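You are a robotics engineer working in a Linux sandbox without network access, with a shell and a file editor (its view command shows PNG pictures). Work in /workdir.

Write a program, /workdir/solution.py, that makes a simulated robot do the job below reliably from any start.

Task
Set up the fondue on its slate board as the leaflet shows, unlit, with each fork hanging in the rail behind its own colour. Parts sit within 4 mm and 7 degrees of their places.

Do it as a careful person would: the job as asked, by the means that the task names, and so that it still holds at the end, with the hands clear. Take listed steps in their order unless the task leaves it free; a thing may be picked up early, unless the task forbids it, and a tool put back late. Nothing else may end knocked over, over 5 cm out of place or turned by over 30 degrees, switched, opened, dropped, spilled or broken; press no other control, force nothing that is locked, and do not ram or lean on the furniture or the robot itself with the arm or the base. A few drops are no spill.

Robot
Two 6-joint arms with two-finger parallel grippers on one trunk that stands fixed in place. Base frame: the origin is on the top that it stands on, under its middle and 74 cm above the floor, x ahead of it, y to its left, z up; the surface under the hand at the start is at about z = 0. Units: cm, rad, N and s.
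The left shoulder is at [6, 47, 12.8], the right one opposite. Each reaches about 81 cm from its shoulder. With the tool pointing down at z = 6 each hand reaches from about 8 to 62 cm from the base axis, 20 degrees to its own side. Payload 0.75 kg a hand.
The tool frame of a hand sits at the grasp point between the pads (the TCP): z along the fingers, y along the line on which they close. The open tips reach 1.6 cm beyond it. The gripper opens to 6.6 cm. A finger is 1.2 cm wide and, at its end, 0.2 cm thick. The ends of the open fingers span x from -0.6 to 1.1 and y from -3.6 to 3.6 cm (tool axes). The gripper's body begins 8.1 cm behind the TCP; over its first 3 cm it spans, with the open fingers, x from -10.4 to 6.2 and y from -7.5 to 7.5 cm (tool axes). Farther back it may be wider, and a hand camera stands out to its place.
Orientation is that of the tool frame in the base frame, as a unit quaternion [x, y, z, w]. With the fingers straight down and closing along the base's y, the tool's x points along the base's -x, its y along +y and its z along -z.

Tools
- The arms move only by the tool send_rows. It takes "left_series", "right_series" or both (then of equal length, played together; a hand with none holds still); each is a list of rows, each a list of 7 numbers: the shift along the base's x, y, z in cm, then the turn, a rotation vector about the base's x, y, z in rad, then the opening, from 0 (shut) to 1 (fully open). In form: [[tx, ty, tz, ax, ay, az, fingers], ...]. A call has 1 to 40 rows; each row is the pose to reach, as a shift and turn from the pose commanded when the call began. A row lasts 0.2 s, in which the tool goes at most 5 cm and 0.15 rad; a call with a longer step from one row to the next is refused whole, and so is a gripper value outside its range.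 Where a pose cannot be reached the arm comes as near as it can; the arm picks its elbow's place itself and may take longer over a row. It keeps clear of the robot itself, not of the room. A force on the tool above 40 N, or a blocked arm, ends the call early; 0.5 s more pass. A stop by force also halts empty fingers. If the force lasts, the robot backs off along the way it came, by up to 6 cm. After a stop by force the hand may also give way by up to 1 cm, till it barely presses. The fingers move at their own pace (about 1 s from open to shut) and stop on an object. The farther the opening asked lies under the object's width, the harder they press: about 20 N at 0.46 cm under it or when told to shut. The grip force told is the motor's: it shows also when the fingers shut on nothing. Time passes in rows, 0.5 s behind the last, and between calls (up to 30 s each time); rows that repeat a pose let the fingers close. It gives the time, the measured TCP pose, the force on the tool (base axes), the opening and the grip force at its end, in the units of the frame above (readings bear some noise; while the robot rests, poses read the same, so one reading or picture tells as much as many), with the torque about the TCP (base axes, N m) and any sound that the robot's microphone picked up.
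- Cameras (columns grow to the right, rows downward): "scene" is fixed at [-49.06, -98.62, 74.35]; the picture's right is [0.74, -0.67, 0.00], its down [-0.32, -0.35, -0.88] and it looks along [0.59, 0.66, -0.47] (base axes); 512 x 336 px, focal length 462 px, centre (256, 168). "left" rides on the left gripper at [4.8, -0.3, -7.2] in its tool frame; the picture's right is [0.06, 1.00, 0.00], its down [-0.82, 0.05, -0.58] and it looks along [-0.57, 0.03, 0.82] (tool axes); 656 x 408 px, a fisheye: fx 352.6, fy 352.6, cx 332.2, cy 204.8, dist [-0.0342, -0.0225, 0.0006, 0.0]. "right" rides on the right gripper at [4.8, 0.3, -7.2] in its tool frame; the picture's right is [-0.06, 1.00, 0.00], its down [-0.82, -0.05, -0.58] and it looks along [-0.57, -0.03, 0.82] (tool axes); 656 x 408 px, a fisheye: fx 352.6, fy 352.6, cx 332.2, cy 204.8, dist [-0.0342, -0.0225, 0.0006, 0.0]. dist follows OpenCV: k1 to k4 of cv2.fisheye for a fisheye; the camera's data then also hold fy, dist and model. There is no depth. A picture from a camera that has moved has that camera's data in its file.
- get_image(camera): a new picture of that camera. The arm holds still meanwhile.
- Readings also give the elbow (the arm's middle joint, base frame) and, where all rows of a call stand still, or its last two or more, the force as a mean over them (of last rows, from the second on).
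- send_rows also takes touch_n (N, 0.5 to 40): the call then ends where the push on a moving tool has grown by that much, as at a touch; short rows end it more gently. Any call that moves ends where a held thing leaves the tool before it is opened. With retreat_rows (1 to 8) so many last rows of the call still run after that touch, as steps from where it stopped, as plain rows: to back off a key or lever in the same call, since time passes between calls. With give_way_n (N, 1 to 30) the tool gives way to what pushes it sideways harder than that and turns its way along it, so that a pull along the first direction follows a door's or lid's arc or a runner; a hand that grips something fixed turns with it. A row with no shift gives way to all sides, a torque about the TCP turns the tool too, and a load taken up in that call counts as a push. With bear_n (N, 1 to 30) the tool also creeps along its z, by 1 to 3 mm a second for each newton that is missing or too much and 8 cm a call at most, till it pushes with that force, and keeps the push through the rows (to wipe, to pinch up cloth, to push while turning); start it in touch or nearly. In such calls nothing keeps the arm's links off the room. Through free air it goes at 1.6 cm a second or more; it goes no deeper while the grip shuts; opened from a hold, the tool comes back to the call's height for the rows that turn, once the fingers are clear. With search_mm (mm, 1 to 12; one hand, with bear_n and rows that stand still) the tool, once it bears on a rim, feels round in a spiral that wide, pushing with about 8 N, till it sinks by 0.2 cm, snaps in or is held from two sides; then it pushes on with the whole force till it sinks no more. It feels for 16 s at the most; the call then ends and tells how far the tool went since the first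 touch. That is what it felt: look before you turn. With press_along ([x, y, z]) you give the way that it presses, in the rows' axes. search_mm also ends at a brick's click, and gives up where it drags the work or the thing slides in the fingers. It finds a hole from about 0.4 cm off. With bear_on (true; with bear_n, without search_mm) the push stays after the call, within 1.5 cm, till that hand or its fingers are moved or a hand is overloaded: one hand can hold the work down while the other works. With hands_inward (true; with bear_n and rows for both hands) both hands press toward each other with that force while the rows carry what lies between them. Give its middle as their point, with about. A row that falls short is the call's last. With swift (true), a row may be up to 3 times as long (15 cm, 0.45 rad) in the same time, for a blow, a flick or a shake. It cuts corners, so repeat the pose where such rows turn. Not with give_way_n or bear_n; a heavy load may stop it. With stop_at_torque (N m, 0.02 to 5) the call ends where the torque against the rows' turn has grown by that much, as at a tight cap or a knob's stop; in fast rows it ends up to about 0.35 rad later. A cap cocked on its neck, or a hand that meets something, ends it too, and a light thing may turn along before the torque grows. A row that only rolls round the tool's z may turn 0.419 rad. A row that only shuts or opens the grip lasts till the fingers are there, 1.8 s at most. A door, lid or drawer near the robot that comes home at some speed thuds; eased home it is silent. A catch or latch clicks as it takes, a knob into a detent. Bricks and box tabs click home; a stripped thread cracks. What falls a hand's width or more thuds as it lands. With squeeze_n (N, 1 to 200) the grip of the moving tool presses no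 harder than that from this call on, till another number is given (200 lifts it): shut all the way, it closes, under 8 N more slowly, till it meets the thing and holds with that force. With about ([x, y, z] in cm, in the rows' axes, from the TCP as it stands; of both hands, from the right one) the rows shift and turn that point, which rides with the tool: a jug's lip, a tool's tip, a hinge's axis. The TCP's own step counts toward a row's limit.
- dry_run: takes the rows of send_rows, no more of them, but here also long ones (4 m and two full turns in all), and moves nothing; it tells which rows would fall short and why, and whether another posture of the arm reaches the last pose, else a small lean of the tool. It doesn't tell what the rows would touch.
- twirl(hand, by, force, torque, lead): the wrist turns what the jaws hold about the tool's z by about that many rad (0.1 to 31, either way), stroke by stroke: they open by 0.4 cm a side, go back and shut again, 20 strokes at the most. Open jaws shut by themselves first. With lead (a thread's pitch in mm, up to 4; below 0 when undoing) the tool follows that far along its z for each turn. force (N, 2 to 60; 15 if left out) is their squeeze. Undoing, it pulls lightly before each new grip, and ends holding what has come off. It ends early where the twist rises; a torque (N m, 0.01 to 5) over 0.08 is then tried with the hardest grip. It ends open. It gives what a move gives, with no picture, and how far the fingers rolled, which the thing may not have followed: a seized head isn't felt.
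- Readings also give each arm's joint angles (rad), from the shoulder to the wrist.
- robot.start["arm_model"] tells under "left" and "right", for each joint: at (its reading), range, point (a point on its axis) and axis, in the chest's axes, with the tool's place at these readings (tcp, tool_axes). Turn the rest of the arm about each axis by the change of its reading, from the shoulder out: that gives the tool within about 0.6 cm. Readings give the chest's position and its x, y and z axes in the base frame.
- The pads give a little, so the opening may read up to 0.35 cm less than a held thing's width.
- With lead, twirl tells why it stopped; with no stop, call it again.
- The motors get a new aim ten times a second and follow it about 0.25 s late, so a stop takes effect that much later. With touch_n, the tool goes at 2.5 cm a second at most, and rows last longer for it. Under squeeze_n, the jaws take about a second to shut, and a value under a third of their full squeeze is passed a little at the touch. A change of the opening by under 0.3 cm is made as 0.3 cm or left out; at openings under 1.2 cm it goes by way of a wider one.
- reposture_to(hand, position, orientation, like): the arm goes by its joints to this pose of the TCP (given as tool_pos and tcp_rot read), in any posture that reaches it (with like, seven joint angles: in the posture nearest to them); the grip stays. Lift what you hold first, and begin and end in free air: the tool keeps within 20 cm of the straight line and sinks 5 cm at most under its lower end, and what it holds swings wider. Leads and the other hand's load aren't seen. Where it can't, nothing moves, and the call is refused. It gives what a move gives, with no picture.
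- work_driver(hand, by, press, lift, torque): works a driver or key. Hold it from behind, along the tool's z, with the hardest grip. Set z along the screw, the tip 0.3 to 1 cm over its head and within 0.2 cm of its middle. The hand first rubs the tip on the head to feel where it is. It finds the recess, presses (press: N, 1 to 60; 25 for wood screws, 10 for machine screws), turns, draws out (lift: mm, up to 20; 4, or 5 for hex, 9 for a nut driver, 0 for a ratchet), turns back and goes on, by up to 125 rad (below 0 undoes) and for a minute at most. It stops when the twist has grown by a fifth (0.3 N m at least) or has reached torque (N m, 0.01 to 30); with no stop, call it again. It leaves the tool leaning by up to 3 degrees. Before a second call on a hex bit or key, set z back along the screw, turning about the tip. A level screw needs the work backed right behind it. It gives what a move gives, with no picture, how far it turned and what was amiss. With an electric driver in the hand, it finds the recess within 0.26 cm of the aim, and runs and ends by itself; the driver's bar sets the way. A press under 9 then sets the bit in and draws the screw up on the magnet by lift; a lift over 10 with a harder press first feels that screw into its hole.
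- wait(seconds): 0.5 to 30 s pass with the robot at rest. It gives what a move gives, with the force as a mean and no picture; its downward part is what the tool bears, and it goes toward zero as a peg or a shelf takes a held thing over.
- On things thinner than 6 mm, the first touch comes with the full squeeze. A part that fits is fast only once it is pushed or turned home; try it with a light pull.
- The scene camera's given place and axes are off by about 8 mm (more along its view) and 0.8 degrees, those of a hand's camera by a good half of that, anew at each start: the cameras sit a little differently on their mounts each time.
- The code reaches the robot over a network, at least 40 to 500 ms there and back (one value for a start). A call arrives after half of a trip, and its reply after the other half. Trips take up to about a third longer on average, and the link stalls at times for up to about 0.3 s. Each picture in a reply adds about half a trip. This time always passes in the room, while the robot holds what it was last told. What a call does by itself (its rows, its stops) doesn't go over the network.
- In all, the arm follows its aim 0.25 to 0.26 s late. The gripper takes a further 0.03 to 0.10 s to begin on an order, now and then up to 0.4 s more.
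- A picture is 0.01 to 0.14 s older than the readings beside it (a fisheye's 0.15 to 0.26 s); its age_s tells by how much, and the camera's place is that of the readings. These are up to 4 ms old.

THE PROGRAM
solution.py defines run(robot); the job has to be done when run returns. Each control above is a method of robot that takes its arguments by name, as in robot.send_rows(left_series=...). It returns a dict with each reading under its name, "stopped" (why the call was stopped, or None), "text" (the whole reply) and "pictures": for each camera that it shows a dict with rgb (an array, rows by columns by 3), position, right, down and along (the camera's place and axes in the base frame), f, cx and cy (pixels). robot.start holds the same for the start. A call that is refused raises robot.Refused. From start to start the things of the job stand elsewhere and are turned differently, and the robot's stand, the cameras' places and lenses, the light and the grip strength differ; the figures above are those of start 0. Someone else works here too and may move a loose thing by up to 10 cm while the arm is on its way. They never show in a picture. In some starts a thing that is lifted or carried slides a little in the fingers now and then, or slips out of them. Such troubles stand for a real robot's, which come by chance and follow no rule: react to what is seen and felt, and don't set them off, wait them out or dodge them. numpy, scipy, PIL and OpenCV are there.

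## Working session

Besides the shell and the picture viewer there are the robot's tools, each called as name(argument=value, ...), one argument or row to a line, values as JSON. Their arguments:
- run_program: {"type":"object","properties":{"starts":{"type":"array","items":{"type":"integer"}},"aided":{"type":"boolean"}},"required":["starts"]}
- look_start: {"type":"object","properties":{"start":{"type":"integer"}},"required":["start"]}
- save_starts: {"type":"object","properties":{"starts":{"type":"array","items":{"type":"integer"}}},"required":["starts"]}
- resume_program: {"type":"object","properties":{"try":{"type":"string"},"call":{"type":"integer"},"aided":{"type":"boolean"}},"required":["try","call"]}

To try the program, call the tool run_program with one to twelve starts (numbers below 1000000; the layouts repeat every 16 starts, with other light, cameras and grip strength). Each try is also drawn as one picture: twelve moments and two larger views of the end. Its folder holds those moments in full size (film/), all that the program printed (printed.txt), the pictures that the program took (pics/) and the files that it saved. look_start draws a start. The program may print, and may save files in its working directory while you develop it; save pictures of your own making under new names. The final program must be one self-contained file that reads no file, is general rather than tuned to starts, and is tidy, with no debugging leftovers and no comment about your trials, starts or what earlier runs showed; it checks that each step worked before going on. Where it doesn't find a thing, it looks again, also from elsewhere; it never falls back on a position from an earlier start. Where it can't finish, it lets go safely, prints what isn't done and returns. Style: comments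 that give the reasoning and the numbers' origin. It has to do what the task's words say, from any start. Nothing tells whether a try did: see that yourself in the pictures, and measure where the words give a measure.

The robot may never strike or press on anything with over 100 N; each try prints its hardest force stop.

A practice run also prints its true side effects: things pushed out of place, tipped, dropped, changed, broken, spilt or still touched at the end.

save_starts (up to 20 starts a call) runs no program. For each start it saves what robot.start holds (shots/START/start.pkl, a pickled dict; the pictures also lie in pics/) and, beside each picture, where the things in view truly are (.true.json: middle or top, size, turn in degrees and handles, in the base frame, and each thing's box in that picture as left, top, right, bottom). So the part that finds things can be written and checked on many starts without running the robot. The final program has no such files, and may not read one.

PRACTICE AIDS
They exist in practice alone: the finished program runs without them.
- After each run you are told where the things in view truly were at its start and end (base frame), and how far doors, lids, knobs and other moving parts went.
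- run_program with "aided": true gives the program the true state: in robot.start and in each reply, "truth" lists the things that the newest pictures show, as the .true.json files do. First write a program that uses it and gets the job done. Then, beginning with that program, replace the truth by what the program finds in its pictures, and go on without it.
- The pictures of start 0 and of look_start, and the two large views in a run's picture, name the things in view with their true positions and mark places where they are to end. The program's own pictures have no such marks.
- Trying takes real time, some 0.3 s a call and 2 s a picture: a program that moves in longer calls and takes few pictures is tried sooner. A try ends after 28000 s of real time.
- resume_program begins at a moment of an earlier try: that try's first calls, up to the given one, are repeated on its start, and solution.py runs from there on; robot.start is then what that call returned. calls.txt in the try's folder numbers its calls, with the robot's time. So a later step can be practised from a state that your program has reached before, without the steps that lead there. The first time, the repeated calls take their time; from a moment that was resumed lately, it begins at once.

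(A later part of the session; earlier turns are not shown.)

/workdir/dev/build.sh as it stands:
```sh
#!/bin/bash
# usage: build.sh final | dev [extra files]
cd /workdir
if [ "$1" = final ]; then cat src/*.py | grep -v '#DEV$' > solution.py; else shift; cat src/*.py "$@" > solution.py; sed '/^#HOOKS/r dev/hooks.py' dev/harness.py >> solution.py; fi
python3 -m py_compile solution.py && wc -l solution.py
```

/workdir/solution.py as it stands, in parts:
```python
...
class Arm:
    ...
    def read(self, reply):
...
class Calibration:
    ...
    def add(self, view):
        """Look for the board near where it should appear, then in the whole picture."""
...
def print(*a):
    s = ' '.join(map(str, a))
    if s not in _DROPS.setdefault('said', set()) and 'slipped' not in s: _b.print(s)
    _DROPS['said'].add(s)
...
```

```bash
cd /workdir && cat src/70_planning.py src/75_hands.py src/80_job.py
```

```text
# ---------------------------------------------------------------------------------------------
# Choosing the arm and the grip
# ---------------------------------------------------------------------------------------------

NEAR, FAR = 3.5, 7.5  # a hand stops this far short of its grip: tips just over the part, and all of it in view
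HOVER = 3.5           # a load is carried this high over what it has to clear
EASY = 6.0            # the cost of a move that leaves joints and hand ample room
Move = collections.namedtuple("Move", "cost arm grip goal roll", defaults=(None, None, None, 0.0))


def hand_costs(bench, arm, part, tools, depth, own_solids=()):
    """The cost of taking or leaving a part that sits that deep, for each of a stack of tool poses.
    It grows as joints near their limits and as the hand nears other things."""
    stops = [tools, tools @ shift(z=-NEAR), tools @ shift(z=-FAR),
             shift(z=(depth + HOVER) / 2) @ tools, shift(z=depth + HOVER) @ tools]
    q = arm.chain.joints(np.stack(stops, 1))
    room = joint_room(q).min(1)
    usable = np.flatnonzero((room > 0) & (np.ptp(q, axis=1).max(1) < 1.5))
    costs = np.full(len(tools), np.inf)
    if len(usable):
        balls, others = arm.balls(q[usable], part.opening, loaded=False), bench.solids([part])
        slim = balls[0, 0, :, 3] < 1  # the fingers' ends, which have to go close to things
        tips, bulk = balls[:, :, slim], balls[:, :, ~slim]
        tips = np.minimum(gap(tips, others).min(1), gap(tips[:, :3], own_solids).min(1))
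        bulk = np.minimum(gap(bulk, others).min(1), gap(bulk[:, :3], own_solids).min(1) + 1.5)
        cost = 0.25 / (room[usable] + 0.08) + 2 / np.clip(bulk, 0.6, 3) ** 2
        if part.heavy:
            reach = np.linalg.norm(point(stops[-1][usable], (0, 0, -HAND)) - arm.chain.shoulder, axis=1)
            cost += 0.6 * np.maximum(reach - HEAVY_REACH, 0)
        costs[usable] = np.where((tips > -0.25) & (bulk > 0.6), cost, np.inf)
    return costs


class Site:
    """A place where a part is or may be left, with each arm's costs by bearing (rows) and grip (columns).
    An arm's failures add to its costs by chance, so that the same move is not tried over and over."""

    def __init__(self, bench, part, pose):
        self.part, self.pose, self.costs = part, pose, {}
        tools = (pose @ turn("z", BEARINGS)[:, None] @ part.grips).reshape(-1, 4, 4)
        for arm in bench.arms:
            costs = hand_costs(bench, arm, part, tools, depth_at(bench, part, pose), [s.at(pose) for s in part.solids])
            costs += max(part.failures.count(arm) - 1, 0) * CHANCE.uniform(1.5, 2.5, len(costs))
            self.costs[arm] = costs.reshape(len(BEARINGS), -1) + part.grip_costs / 2

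    def move_to(self, there, turns, turned=0):
        """The cheapest move to another site. The part starts turned by so many of the BEARINGS,
        and may end turned by any of turns."""
        part, best = self.part, Move(np.inf)
        for (arm, costs), k in itertools.product(self.costs.items(), turns):
            total = (np.roll(costs, -turned, 0) + np.roll(there.costs[arm], -k, 0))[::part.grip_step]
            b, g = np.unravel_index(total.argmin(), total.shape)
            if total[b, g] < best.cost:
                best = Move(total[b, g], arm, turn("z", BEARINGS[b * part.grip_step]) @ part.grips[g], there.pose @ turn("z", BEARINGS[k]))
        return best


def depth_at(bench, part, pose):
    """How far a part has to rise from there to come free."""
    x, y, z = point(inv(bench.board.pose), pose[:3, 3])
    sunk = z > RAIL_TOP - 1 if isinstance(part, Fork) else np.hypot(x, y - BURNER_Y) < 2
    return part.depth if sunk else 0.0


def free_spots(bench, part, lying=np.eye(4)):
    """Places on the table with room for a part however it is turned: where it is, or where both arms reach."""
    places = grid(np.arange(14, 44, 3.0), span(39, 3.0))
    spots = shift(*np.vstack([part.pose[:2, 3], places[np.argsort(np.hypot(*(places - (22, 0)).T))]]).T)
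    spun = np.vstack(carry(turn("z", BEARINGS[::3]) @ lying, part.balls))
    return spots[gap(carry(spots, spun), bench.solids([part])[1:]) > 1.5][:4]


def stopovers(bench, part):
    """Where a part can be left for a change of grip or of hands: a fork in any free hole of the
    rail, anything else on the table."""
    if isinstance(part, Stand) and lean(part.pose) > 1.2:
        return [spot @ turn("z", a) @ part.on_side for spot in free_spots(bench, part, part.on_side)[::2] for a in BEARINGS[::2]]
    if not isinstance(part, Fork):
        return list(free_spots(bench, part))
    holes = [bench.board.pose @ niche for niche in part.niches]
    return [pose for pose in holes if gap(carry(pose, part.balls[-3:]), bench.solids([part])) > 1]


def plan(bench, part):
    """The next move for a part: straight to its seat where one grip serves both ends, else to a
    stopover. Where the rail is in the way, a lying fork is taken with the hand rolled about it."""
    home = Site(bench, part, bench.board.pose @ part.seat)
    lying = isinstance(part, Fork) and lean(part.pose) > 1
    best, betweens = Move(np.inf), None
    for roll in (0.0, 0.2, -0.2, 0.32, -0.32, 0.5, -0.5) if lying else (0.0,):
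        here = Site(bench, part, part.pose @ turn("z", roll))
        moves = [here.move_to(home, part.alike)]
        if moves[0].cost > EASY:
            betweens = betweens or [Site(bench, part, pose) for pose in stopovers(bench, part)]
            for between in betweens:
                for k in part.alike if lean(between.pose) > 1 else range(len(BEARINGS)):
                    first = here.move_to(between, [k])
                    moves.append(first._replace(cost=first.cost + between.move_to(home, part.alike, k).cost + 1))
        moves = [move._replace(cost=move.cost + 30 * roll ** 2, roll=roll) for move in moves]
        best = min(best, *moves, key=lambda move: move.cost)
        if best.cost < EASY + 30 * roll ** 2:
            break
    if best.arm is None:
        bench.lose(part)  # perhaps it has been seen wrongly
        raise Trouble(f"neither hand can take the {part.name} to its place")
    return best


def destination(bench, arm, setbacks):
    """Where to take a load as it now sits in the hand: after one setback to its seat if that can be
    reached, after two to a stopover, and after more to the table."""
    part, turns = arm.load, turn("z", BEARINGS)
    seat = bench.board.pose @ part.seat
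    choices = [seat @ turns[part.alike]] if setbacks < 2 else []
    if setbacks < 3:
        choices += [pose @ turns for pose in stopovers(bench, part) if not np.allclose(pose, seat)]
    for lying in part.lyings:
        ways = (turns[:, None] @ lying @ turns[::6]).reshape(-1, 4, 4)
        choices += [spot @ ways for spot in free_spots(bench, part, lying)]
    for poses in choices:
        costs = hand_costs(bench, arm, part, poses @ inv(arm.hold), depth_at(bench, part, poses[0]))
        if costs.min() < np.inf:
            return poses[costs.argmin()]
    raise Trouble(f"there is nowhere to leave the {part.name}")


# ---------------------------------------------------------------------------------------------
# Taking a part and putting it down
# ---------------------------------------------------------------------------------------------

PUSH = 0.7  # cm of extra lag, some 5 N on these soft arms, tell that the load bears on something


class Hands:
    def __init__(self, bench, eyes):
        self.bench, self.eyes = bench, eyes

    def pick(self, part, move):
        bench, arm, planned = self.bench, move.arm, part.pose
        grip = turn("z", move.roll) @ move.grip
        bench.park(arm.other)
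        arm.set_opening(part.opening)
        bench.travel(arm, arm.chain.joints(planned @ grip @ shift(z=-FAR)))
        for distance in (FAR, NEAR):
            arm.settle(part.pose @ grip @ shift(z=-distance), across=0.03 * distance, height=0.08 * distance, angle=0.03, tries=5)
            self.eyes.confirm(part, arm.picture())
            change = to_step(inv(planned) @ part.pose)
            if np.linalg.norm(change[3:]) > 1.5 or np.linalg.norm(change[:3]) > 0.2:
                bench.lose(part)
                raise Trouble(f"the {part.name} has been moved")
        tool, arm.at_part = part.pose @ grip, True
        arm.glide(tool @ shift(z=-NEAR), tool, 4)
        arm.settle(tool, across=0.12, height=0.12, angle=0.03, tries=4)
        note('  at grip', *arm.miss(tool, np.eye(4)), arm.lag)  #DEV
        part.handled = True
        arm.set_opening(0.0)
        note('  closed', arm.opening, *arm.miss(tool, np.eye(4)))  #DEV
        if not -0.45 < arm.opening - part.width < 0.5:
            raise Trouble(f"the fingers have not closed on the {part.name}")
        arm.load, arm.held_width, arm.at_part = part, arm.opening, False
        arm.hold = inv(arm.tool) @ tool @ inv(move.grip)
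        arm.hold[1, 3] -= point(arm.hold @ move.grip, PINCH)[1]
        depth = depth_at(bench, part, part.pose)
        tool = arm.tool
        if depth:
            arm.glide(tool, shift(z=depth) @ tool, 3 + int(depth / 2))
        arm.glide(shift(z=depth) @ tool, shift(z=depth + HOVER) @ tool, 3)
        note('  lifted', arm.opening, *arm.miss(shift(z=depth + HOVER) @ tool, np.eye(4)), arm.lag)  #DEV

    def watch(self, arm, part, goal):
        """Two pictures of a part at its seat, by the other hand. The hand that has brought it is too
        near to see enough of it, or of the board."""
        eyes = self.eyes
        bulk = np.vstack([arm.balls(arm.chain.joints(goal @ inv(arm.hold) @ shift(z=-back)), part.opening) for back in (0, NEAR)])
        if isinstance(part, Fork):
            distance, targets = 17, [*apply(goal, [2 * UP, 0.3 * UP, *ring_of_balls(2.5, 0.3, 0, 3)[:, :3]]),
                                     *apply(part.pose, np.outer((-5, 0, 6), UP))]
        else:
            radius = np.hypot(*part.balls[0, :2]) + 2
            distance, targets = 16 + radius, apply(part.pose, [part.level * UP, *ring_of_balls(radius, part.level - 1.2, 0, 8)[:, :3]])
        views = []
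        for taken in range(4):
            if len(views) < 2 and (views or taken < 2):
                for view in eyes.look_at(arm.other, part, targets, distance, part.elevation, bulk, views):
                    # In the end only the board counts, but on the way in a part has to meet its true seat.
                    good = eyes.register(view)
                    if part.landmark and (arm.load or not good):
                        good = eyes.register(view, part.landmark)
                    views += [view] * good
        if not views:
            self.bench.board.lost = True
            raise Trouble("the board is not where it was")
        if len(views) < 2:
            raise Trouble(f"there is no clear view of the {part.name}")
        return views

    def lower(self, arm, goal, depth):
        """Sink the load until it is home or bears on something, then take the push off again. The force
        readings drown in the joints' friction, so a touch is told by the steps that the load fails to follow."""
        part, owed = arm.load, 0.0
        free = arm.aim @ inv(arm.tool)
        for _ in range(50):
            above = part.pose[2, 3] - goal[2, 3]
            threading = 2.4 < above < depth - 1.6  # only a fork's thin shaft is in the hole
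            frame = arm.hold @ shift(z=np.clip(-above, max(part.nose[2, 3], -depth), 0))
            twist, offset = arm.miss(goal, frame)
            note('    lower', above, offset[:2], twist, 'lag', arm.lag, 'owed', owed, arm.opening)  #DEV
            if owed > (2.0 if threading else PUSH) or above < (0.2 if owed else 0.03):
                break
            step = 0.9 if threading else min(0.3, above + 0.05)
            arm.correct(frame, 0.4 * twist * (owed < 0.2), (*0.5 * offset[:2], -step))
            sunk = above - (part.pose[2, 3] - goal[2, 3])
            owed = owed + step - sunk if sunk < 0.4 * step else 0.0
            if not owed:
                free = arm.aim @ inv(arm.tool)
        if owed > 0.3:
            arm.steer(free @ arm.tool)
        return above

    def insert(self, arm, goal, depth):
        """Measure the load just over its seat and lower it; if it catches on the rim, lift it and measure anew."""
        part = arm.load
        for _ in range(8):
            arm.settle(shift(z=depth + 1.2) @ goal @ part.nose, arm.hold @ part.nose, across=0.2, height=0.4, angle=0.03, tries=5)
            before = part.pose @ part.nose
            self.eyes.measure_hold(arm, self.watch(arm, part, goal))
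            surprise = np.linalg.norm((part.pose @ part.nose - before)[:3, 3])
            if surprise > 2.0:
                raise Trouble(f"the {part.name} has shifted in the fingers")
            if surprise > 0.8:
                continue
            arm.settle(shift(z=depth + 0.35) @ goal @ part.nose, arm.hold @ part.nose, across=0.05, height=0.15, tries=8)
            above = self.lower(arm, goal, depth)
            note('  lowered', above, part.pose[2, 3] - goal[2, 3], truly(part))  #DEV
            if above < min(0.5 * depth, 1.8):
                return
            arm.other.picture()  #DEV
            arm.glide(arm.tool, shift(z=max(depth - above, 0) + 1) @ arm.tool, 1 + int(max(depth - above, 0)))
        raise Trouble(f"the {part.name} does not go in")

    def place(self, arm, goal):
        bench, part = self.bench, arm.load
        depth = depth_at(bench, part, goal)
        bench.park(arm.other)
        bench.travel(arm, arm.chain.joints(shift(z=depth + HOVER) @ goal @ inv(arm.hold)))
        if depth:
            self.insert(arm, goal, depth)
        else:
            arm.settle(shift(z=1.5) @ goal, arm.hold, across=0.3, height=0.4, angle=0.03, tries=5)
            self.lower(arm, goal, depth)
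        arm.load, arm.at_part = None, True
        arm.set_opening(part.opening)
        drop = part.pose[2, 3] - goal[2, 3]
        if isinstance(part, Fork) and depth and drop > 0.3:
            # It had caught on its ferrule and may have turned as it slid home; a pinch squares it again.
            arm.settle(goal, arm.hold, across=0.1, tries=4)
            arm.set_opening(0.0)
            arm.set_opening(part.opening)
        self.withdraw(arm)
        part.lost = True  # until it has been seen
        if depth:
            views = [view for view in map(Arm.picture, bench.arms) if self.eyes.register(view)]
            if not (views and self.eyes.inspect(part, goal, views)):
                self.eyes.inspect(part, goal, self.watch(arm, part, goal))
        self.eyes.used.clear()
        note('  placed', to_step(inv(goal) @ part.pose).round(2), truly(part))  #DEV

    def give_up(self, arm):
        """With no way left to a free place, rest the load on whatever is under it and let go."""
        part = arm.load
        if part:
            try:
                self.lower(arm, shift(z=-20) @ part.pose, 0.0)
            finally:
                arm.load, arm.at_part, part.lost = None, True, True
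            self.withdraw(arm)

    def withdraw(self, arm):
        """Get a hand out into the free: backward and open if it is empty, straight up with a load."""
        if arm.overstretched:
            arm.bend_elbow()
        tool, part, at_part, arm.at_part = arm.tool, arm.load, arm.at_part, False
        if part:
            rises = shift(z=np.arange(part.depth + HOVER + 1))
            room = np.minimum(gap(carry(rises @ part.pose, part.balls), self.bench.solids([part])), HOVER - 1)
            arm.glide(tool, rises[room.argmax()] @ tool, room.argmax())
        elif arm.grip == 0 and not at_part:  # its load has slipped out, and may stand just below
            arm.glide(tool, shift(z=HOVER) @ tool, 2)
            arm.set_opening(FULL_OPENING)
        elif at_part:
            if arm.grip == 0:
                arm.set_opening(arm.opening + 2.0)
            arm.glide(tool, tool @ shift(z=-NEAR), 4)
            arm.glide(tool @ shift(z=-NEAR), tool @ shift(z=-FAR), 1)


# ---------------------------------------------------------------------------------------------
# The job
# ---------------------------------------------------------------------------------------------

class Job:
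    def __init__(self, robot):
        self.bench = Bench(robot)
        self.eyes = Eyes(self.bench)
        self.hands = Hands(self.bench, self.eyes)
        self.forks = [part for part in self.bench.parts if isinstance(part, Fork)]
        self.stack = [part for part in self.bench.parts if not isinstance(part, Fork)]
        self.setbacks = 0  # since the last grip

    def seated(self, part):
        """The task allows 4 mm and 7 degrees; a quarter of that is kept back for the error of measuring."""
        if part.lost or self.bench.holder(part):
            return False
        error = inv(self.bench.board.pose @ part.seat) @ part.pose
        turned = abs(wrap(heading(error), part.period)) if part.period else 0.0
        return np.linalg.norm(error[:2, 3]) < 0.3 and abs(error[2, 3]) < 0.35 and lean(error) < 0.06 and turned < 0.09

    def attempt(self, step, *args):
        """Do a step and return whether it worked. If not, get the hands into the free."""
        try:
            step(*args)
            return True
        except Trouble as trouble:
            print(f"Setback: {trouble}.")
            note('TROUBLE', trouble)  #DEV
        if step != self.hands.withdraw:
            for arm in self.bench.arms:
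                self.attempt(self.hands.withdraw, arm)
        return False

    def advance(self, part):
        """One move of a part toward its seat. What will not go in as it is held is left somewhere and gripped anew."""
        bench = self.bench
        checkpoint(bench)  #DEV
        self.eyes.survey()
        for thing in (bench.board, part):
            if thing.lost:
                raise Trouble(f"the {thing.name} is nowhere in sight")
        arm = bench.holder(part)
        try:
            if arm:
                self.hands.place(arm, destination(bench, arm, self.setbacks))
            elif not self.seated(part):
                move = plan(bench, part)
                note('MOVE', part.name, move.arm.side, move.cost, 'tilt', 180 - np.degrees(lean(move.grip)), move.roll, (inv(bench.board.pose) @ move.goal)[:3, 3])  #DEV
                arm, self.setbacks = move.arm, 0
                self.hands.pick(part, move)
                self.hands.place(arm, move.goal)
        except Trouble:
            part.failures.append(arm)
            self.setbacks += 1
            raise

    def install(self, part):
        for _ in range(12):
            if self.seated(part) or part.given_up or self.bench.board.given_up:
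                break
            self.attempt(self.advance, part)
        arm = self.bench.holder(part)
        if arm and not self.attempt(lambda: self.hands.place(arm, destination(self.bench, arm, 3))):
            self.attempt(self.hands.give_up, arm)
        return self.seated(part)

    def prepare(self):
        for step in (self.eyes.calibrate, self.eyes.survey):
            if not any(self.attempt(step) for _ in range(3)):
                return False
        self.bench.unexplored = []
        return True

    def set_up(self):
        """The forks go in from the far end of the rail on, so that none is in the way of the next.
        Each part of the stack needs the one below."""
        right_shoulder = self.bench.arms[1].chain.shoulder
        self.forks.sort(key=lambda fork: -np.linalg.norm(point(self.bench.board.pose, fork.seat[:3, 3]) - right_shoulder))
        for fork in 2 * self.forks:
            self.install(fork)
        all(self.install(part) for part in self.stack)

    def finish(self):
        for arm in 2 * self.bench.arms:
            self.attempt(self.bench.park, arm)
        missing = [part.name for part in self.bench.parts if not self.seated(part)]
        print("Not in place: " + ", ".join(missing) + "." if missing else "The fondue is set up.")


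def run(robot):
    job = Job(robot)
    if job.prepare():
        job.set_up()
    job.finish()
```

```bash
cd /workdir && cp -r src tmp/src_before_tidy && dev/build.sh final && awk 'length > 120 && !/#DEV$/ {print FILENAME":"FNR": "length}' src/*.py && python3 - <<'E'
import ast,re,collections
s=open('/workdir/solution.py').read()
t=ast.parse(s)
names=set()
for n in ast.walk(t):
    if isinstance(n,(ast.FunctionDef,ast.ClassDef)): names.add(n.name)
    if isinstance(n,ast.Name) and isinstance(n.ctx,ast.Store): names.add(n.id)
    if isinstance(n,ast.Attribute) and isinstance(n.ctx,ast.Store): names.add(n.attr)
    if isinstance(n,ast.arg): names.add(n.arg)
loads=collections.Counter()
for n in ast.walk(t):
    if isinstance(n,ast.Name) and isinstance(n.ctx,ast.Load): loads[n.id]+=1
    if isinstance(n,ast.Attribute) and isinstance(n.ctx,ast.Load): loads[n.attr]+=1
print([n for n in names if not loads[n]])
# per function unused locals / args
for f in ast.walk(t):
    if isinstance(f,ast.FunctionDef):
        st={n.id for n in ast.walk(f) if isinstance(n,ast.Name) and isinstance(n.ctx,ast.Store)}|{a.arg for a in f.args.args}
        ld={n.id for n in ast.walk(f) if isinstance(n,ast.Name) and isinstance(n.ctx,ast.Load)}
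        u=st-ld-{'_','self'}
        if u: print(f.name,u)
print([f.name for f in ast.walk(t) if isinstance(f,(ast.FunctionDef,ast.ClassDef)) and not ast.get_docstring(f) and f.end_lineno-f.lineno>6])
E
```

```text
2061 solution.py
src/20_vision.py:171: 128
src/20_vision.py:215: 125
src/30_shapes.py:127: 122
src/35_things.py:19: 122
src/35_things.py:188: 121
src/35_things.py:201: 135
src/35_things.py:206: 146
src/40_arm.py:134: 124
src/50_bench.py:18: 147
src/50_bench.py:21: 122
src/60_calibration.py:72: 124
src/65_eyes.py:8: 136
src/65_eyes.py:58: 121
src/65_eyes.py:134: 121
src/65_eyes.py:139: 122
src/65_eyes.py:145: 137
src/65_eyes.py:167: 125
src/65_eyes.py:183: 138
src/65_eyes.py:205: 121
src/65_eyes.py:217: 131
src/65_eyes.py:270: 136
src/70_planning.py:54: 139
src/70_planning.py:77: 129
src/75_hands.py:19: 130
src/75_hands.py:48: 130
src/75_hands.py:54: 135
src/75_hands.py:98: 130
src/75_hands.py:106: 121
src/80_job.py:79: 122
['_', 'nudge', 'upright', 'run']
leaflet_shape {'eye'}
shape_at {'pose'}
['board_shape', 'rail_shape', 'Fork', 'Arm', 'Bench', 'Eyes', 'Hands', 'Job', '__init__', '__init__', '__init__', '__init__', '__init__', '__init__', 'read', '__init__', 'find_board', 'pick', 'place', 'install']
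```

```bash
cd /workdir && cat dev/harness.py dev/hooks.py dev/n.sh | head -150; df -h /workdir | tail -1; du -sh runs
```

```text
# ======================= development harness (never part of the final file) =======================
import pickle as _pickle, time as _time, traceback as _traceback
_LOG = dict(calls=[], views=[], notes=[])
_STATE = dict(truth=None, t=0.0, tag='')
def _strip(reply):
    r = dict(reply)
    r['pictures'] = {c: {k: v for k, v in p.items() if k != 'rgb'} for c, p in (reply.get('pictures') or {}).items()}
    return r
class _Recorder:
    def __init__(s, robot):
        s._r, s.start, s.Refused = robot, robot.start, robot.Refused
        _LOG['start'] = _strip(robot.start); _STATE['truth'] = robot.start.get('truth')
    def __getattr__(s, name):
        def call(**kw):
            try:
                reply = getattr(s._r, name)(**kw)
            except s.Refused as e:
                _LOG['calls'].append((name, kw, str(e))); raise
            _LOG['calls'].append((name, kw, _strip(reply)))
            if reply.get('truth'): _STATE['truth'] = reply['truth']
            _STATE['t'] = reply.get('t', _STATE['t'])
            if name == 'send_rows' and (reply['stopped'] or 'short' in reply['text']): note('STOP', reply['stopped'], reply['text'][:300].replace('\n', ' | '))
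            return reply
        return call
def note(*a):
    line = f"[{len(_LOG['calls'])} v{len(_LOG['views'])-1} {_STATE['t']:.0f}s] " + ' '.join(str(np.round(x, 3).tolist() if isinstance(x, (np.ndarray, float, np.floating)) else x) for x in a)
    _LOG['notes'].append(line)
    if _STATE.get('echo'): print(line)
_picture = Arm.picture
def _logged_picture(arm):
    v = _picture(arm); v.index = len(_LOG['views'])
    _LOG['views'].append(dict(call=len(_LOG['calls']), side=arm.side, tag=_STATE['tag'], q={a.side: a.q for a in (arm, arm.other)},
                              opening={a.side: a.opening for a in (arm, arm.other)}, errors={a.side: a.errors.copy() for a in (arm, arm.other)}))
    return v
Arm.picture = _logged_picture
_solve = Calibration.solve
def _logged_solve(self):
    r = _solve(self); b = self.bench.board.pose
    _STATE.setdefault('costs', []).append(int(self.cost))
    if len(self.fingers) == 2 and not _STATE.get('said'):
        _STATE['said'] = 1
        note('calib', _STATE['costs'], self.jumps, r, self.values[30:], *[a.errors for a in self.bench.arms])
    _LOG['errors'] = {a.side: a.errors.copy() for a in self.bench.arms}; _LOG['board'] = b
    return r
Calibration.solve = _logged_solve
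#HOOKS
_run = run
def run(robot):
    t0 = _time.process_time()
    try:
        _run(_Recorder(robot))
    except Exception:
        note(_traceback.format_exc()); print(_traceback.format_exc()[-900:])
    finally:
        note('cpu', _time.process_time() - t0)
        if not _STATE.get('echo'):
            _pickle.dump(_LOG, open('log.pkl', 'wb')); open('notes.txt', 'w').write('\n'.join(_LOG['notes']) + '\n')
def shown(what, part, fit, views, quiet=False):
    _LOG.setdefault('fits', []).append(dict(what=what, name=part.name, pose=fit.pose, before=part.pose, views=[v.index for v in views], cams=[v.pose for v in views], match=fit.match,
        poses={t.name: t.pose for t in _STATE['bench'].things}, board=_STATE['bench'].board.pose, credit=getattr(fit, 'credit', None), count=fit.count))
    before = fit.pose if part.pose is None else part.pose; nose = getattr(part, 'nose', np.eye(4))
    if not quiet: note('  %s#%d' % (what, len(_LOG['fits']) - 1), fit.count, round(fit.match, 2), round(getattr(fit, 'credit', 0), 2) or '', 'turn', to_step(fit.pose @ inv(before))[:3].round(2), 'nose', (fit.pose @ nose - before @ nose)[:3, 3].round(2))
_bench_init = Bench.__init__
def _logged_bench(self, robot):
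    _bench_init(self, robot); _STATE['bench'] = self
Bench.__init__ = _logged_bench
def truly(part):
    T = _STATE['truth'] or []
    B = [t for t in T if t['name'] == 'fondue board']; P = [t for t in T if t['name'] == ('fondue fork' if isinstance(part, Fork) else part.name)]
    if not B or not P or part.pose is None: return ''
    t = min(P, key=lambda t: np.linalg.norm(t['centre'] - part.pose[:3, 3])); b = shift(*B[0]['centre'][:2]) @ turn('z', np.radians(B[0]['yaw']))
    return 'TRUE %s %.0f' % (point(inv(b), t['centre']).round(2).tolist(), np.degrees(wrap(np.radians(t['yaw'] - B[0]['yaw']))))
def checkpoint(bench):
    _LOG.setdefault('checkpoints', {})[len(_LOG['calls'])] = dict(poses={t.name: t.pose for t in bench.things}, flags={t.name: (t.lost, t.fallen) for t in bench.things}, handled={t.name: t.handled for t in bench.things},
        arms=[dict(errors=a.errors, command=a.command, grip=a.grip, load=a.load and a.load.name, hold=a.hold, held_width=a.held_width) for a in bench.arms])
#!/bin/bash
# compact notes: n.sh RUNGLOB [extra pattern to drop]
for d in /workdir/runs/$1*; do echo "== $(basename $d)"; grep -v " lower \|at grip\|closed \|lifted\|confirm\|settled\|${2:-zzzz}" $d/notes.txt | sed -E 's/^\[([0-9]+) v-?[0-9]+ [0-9]+s\] +/\1 /; s/, / /g; s/-0\.0([] ])/0\1/g; s/0\.0([] ])/0\1/g; s/([[ -])0\./\1./g' | cut -c1-140; done
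/dev/vda        252G  5.6G   76G   7% /
3.7G	runs
```

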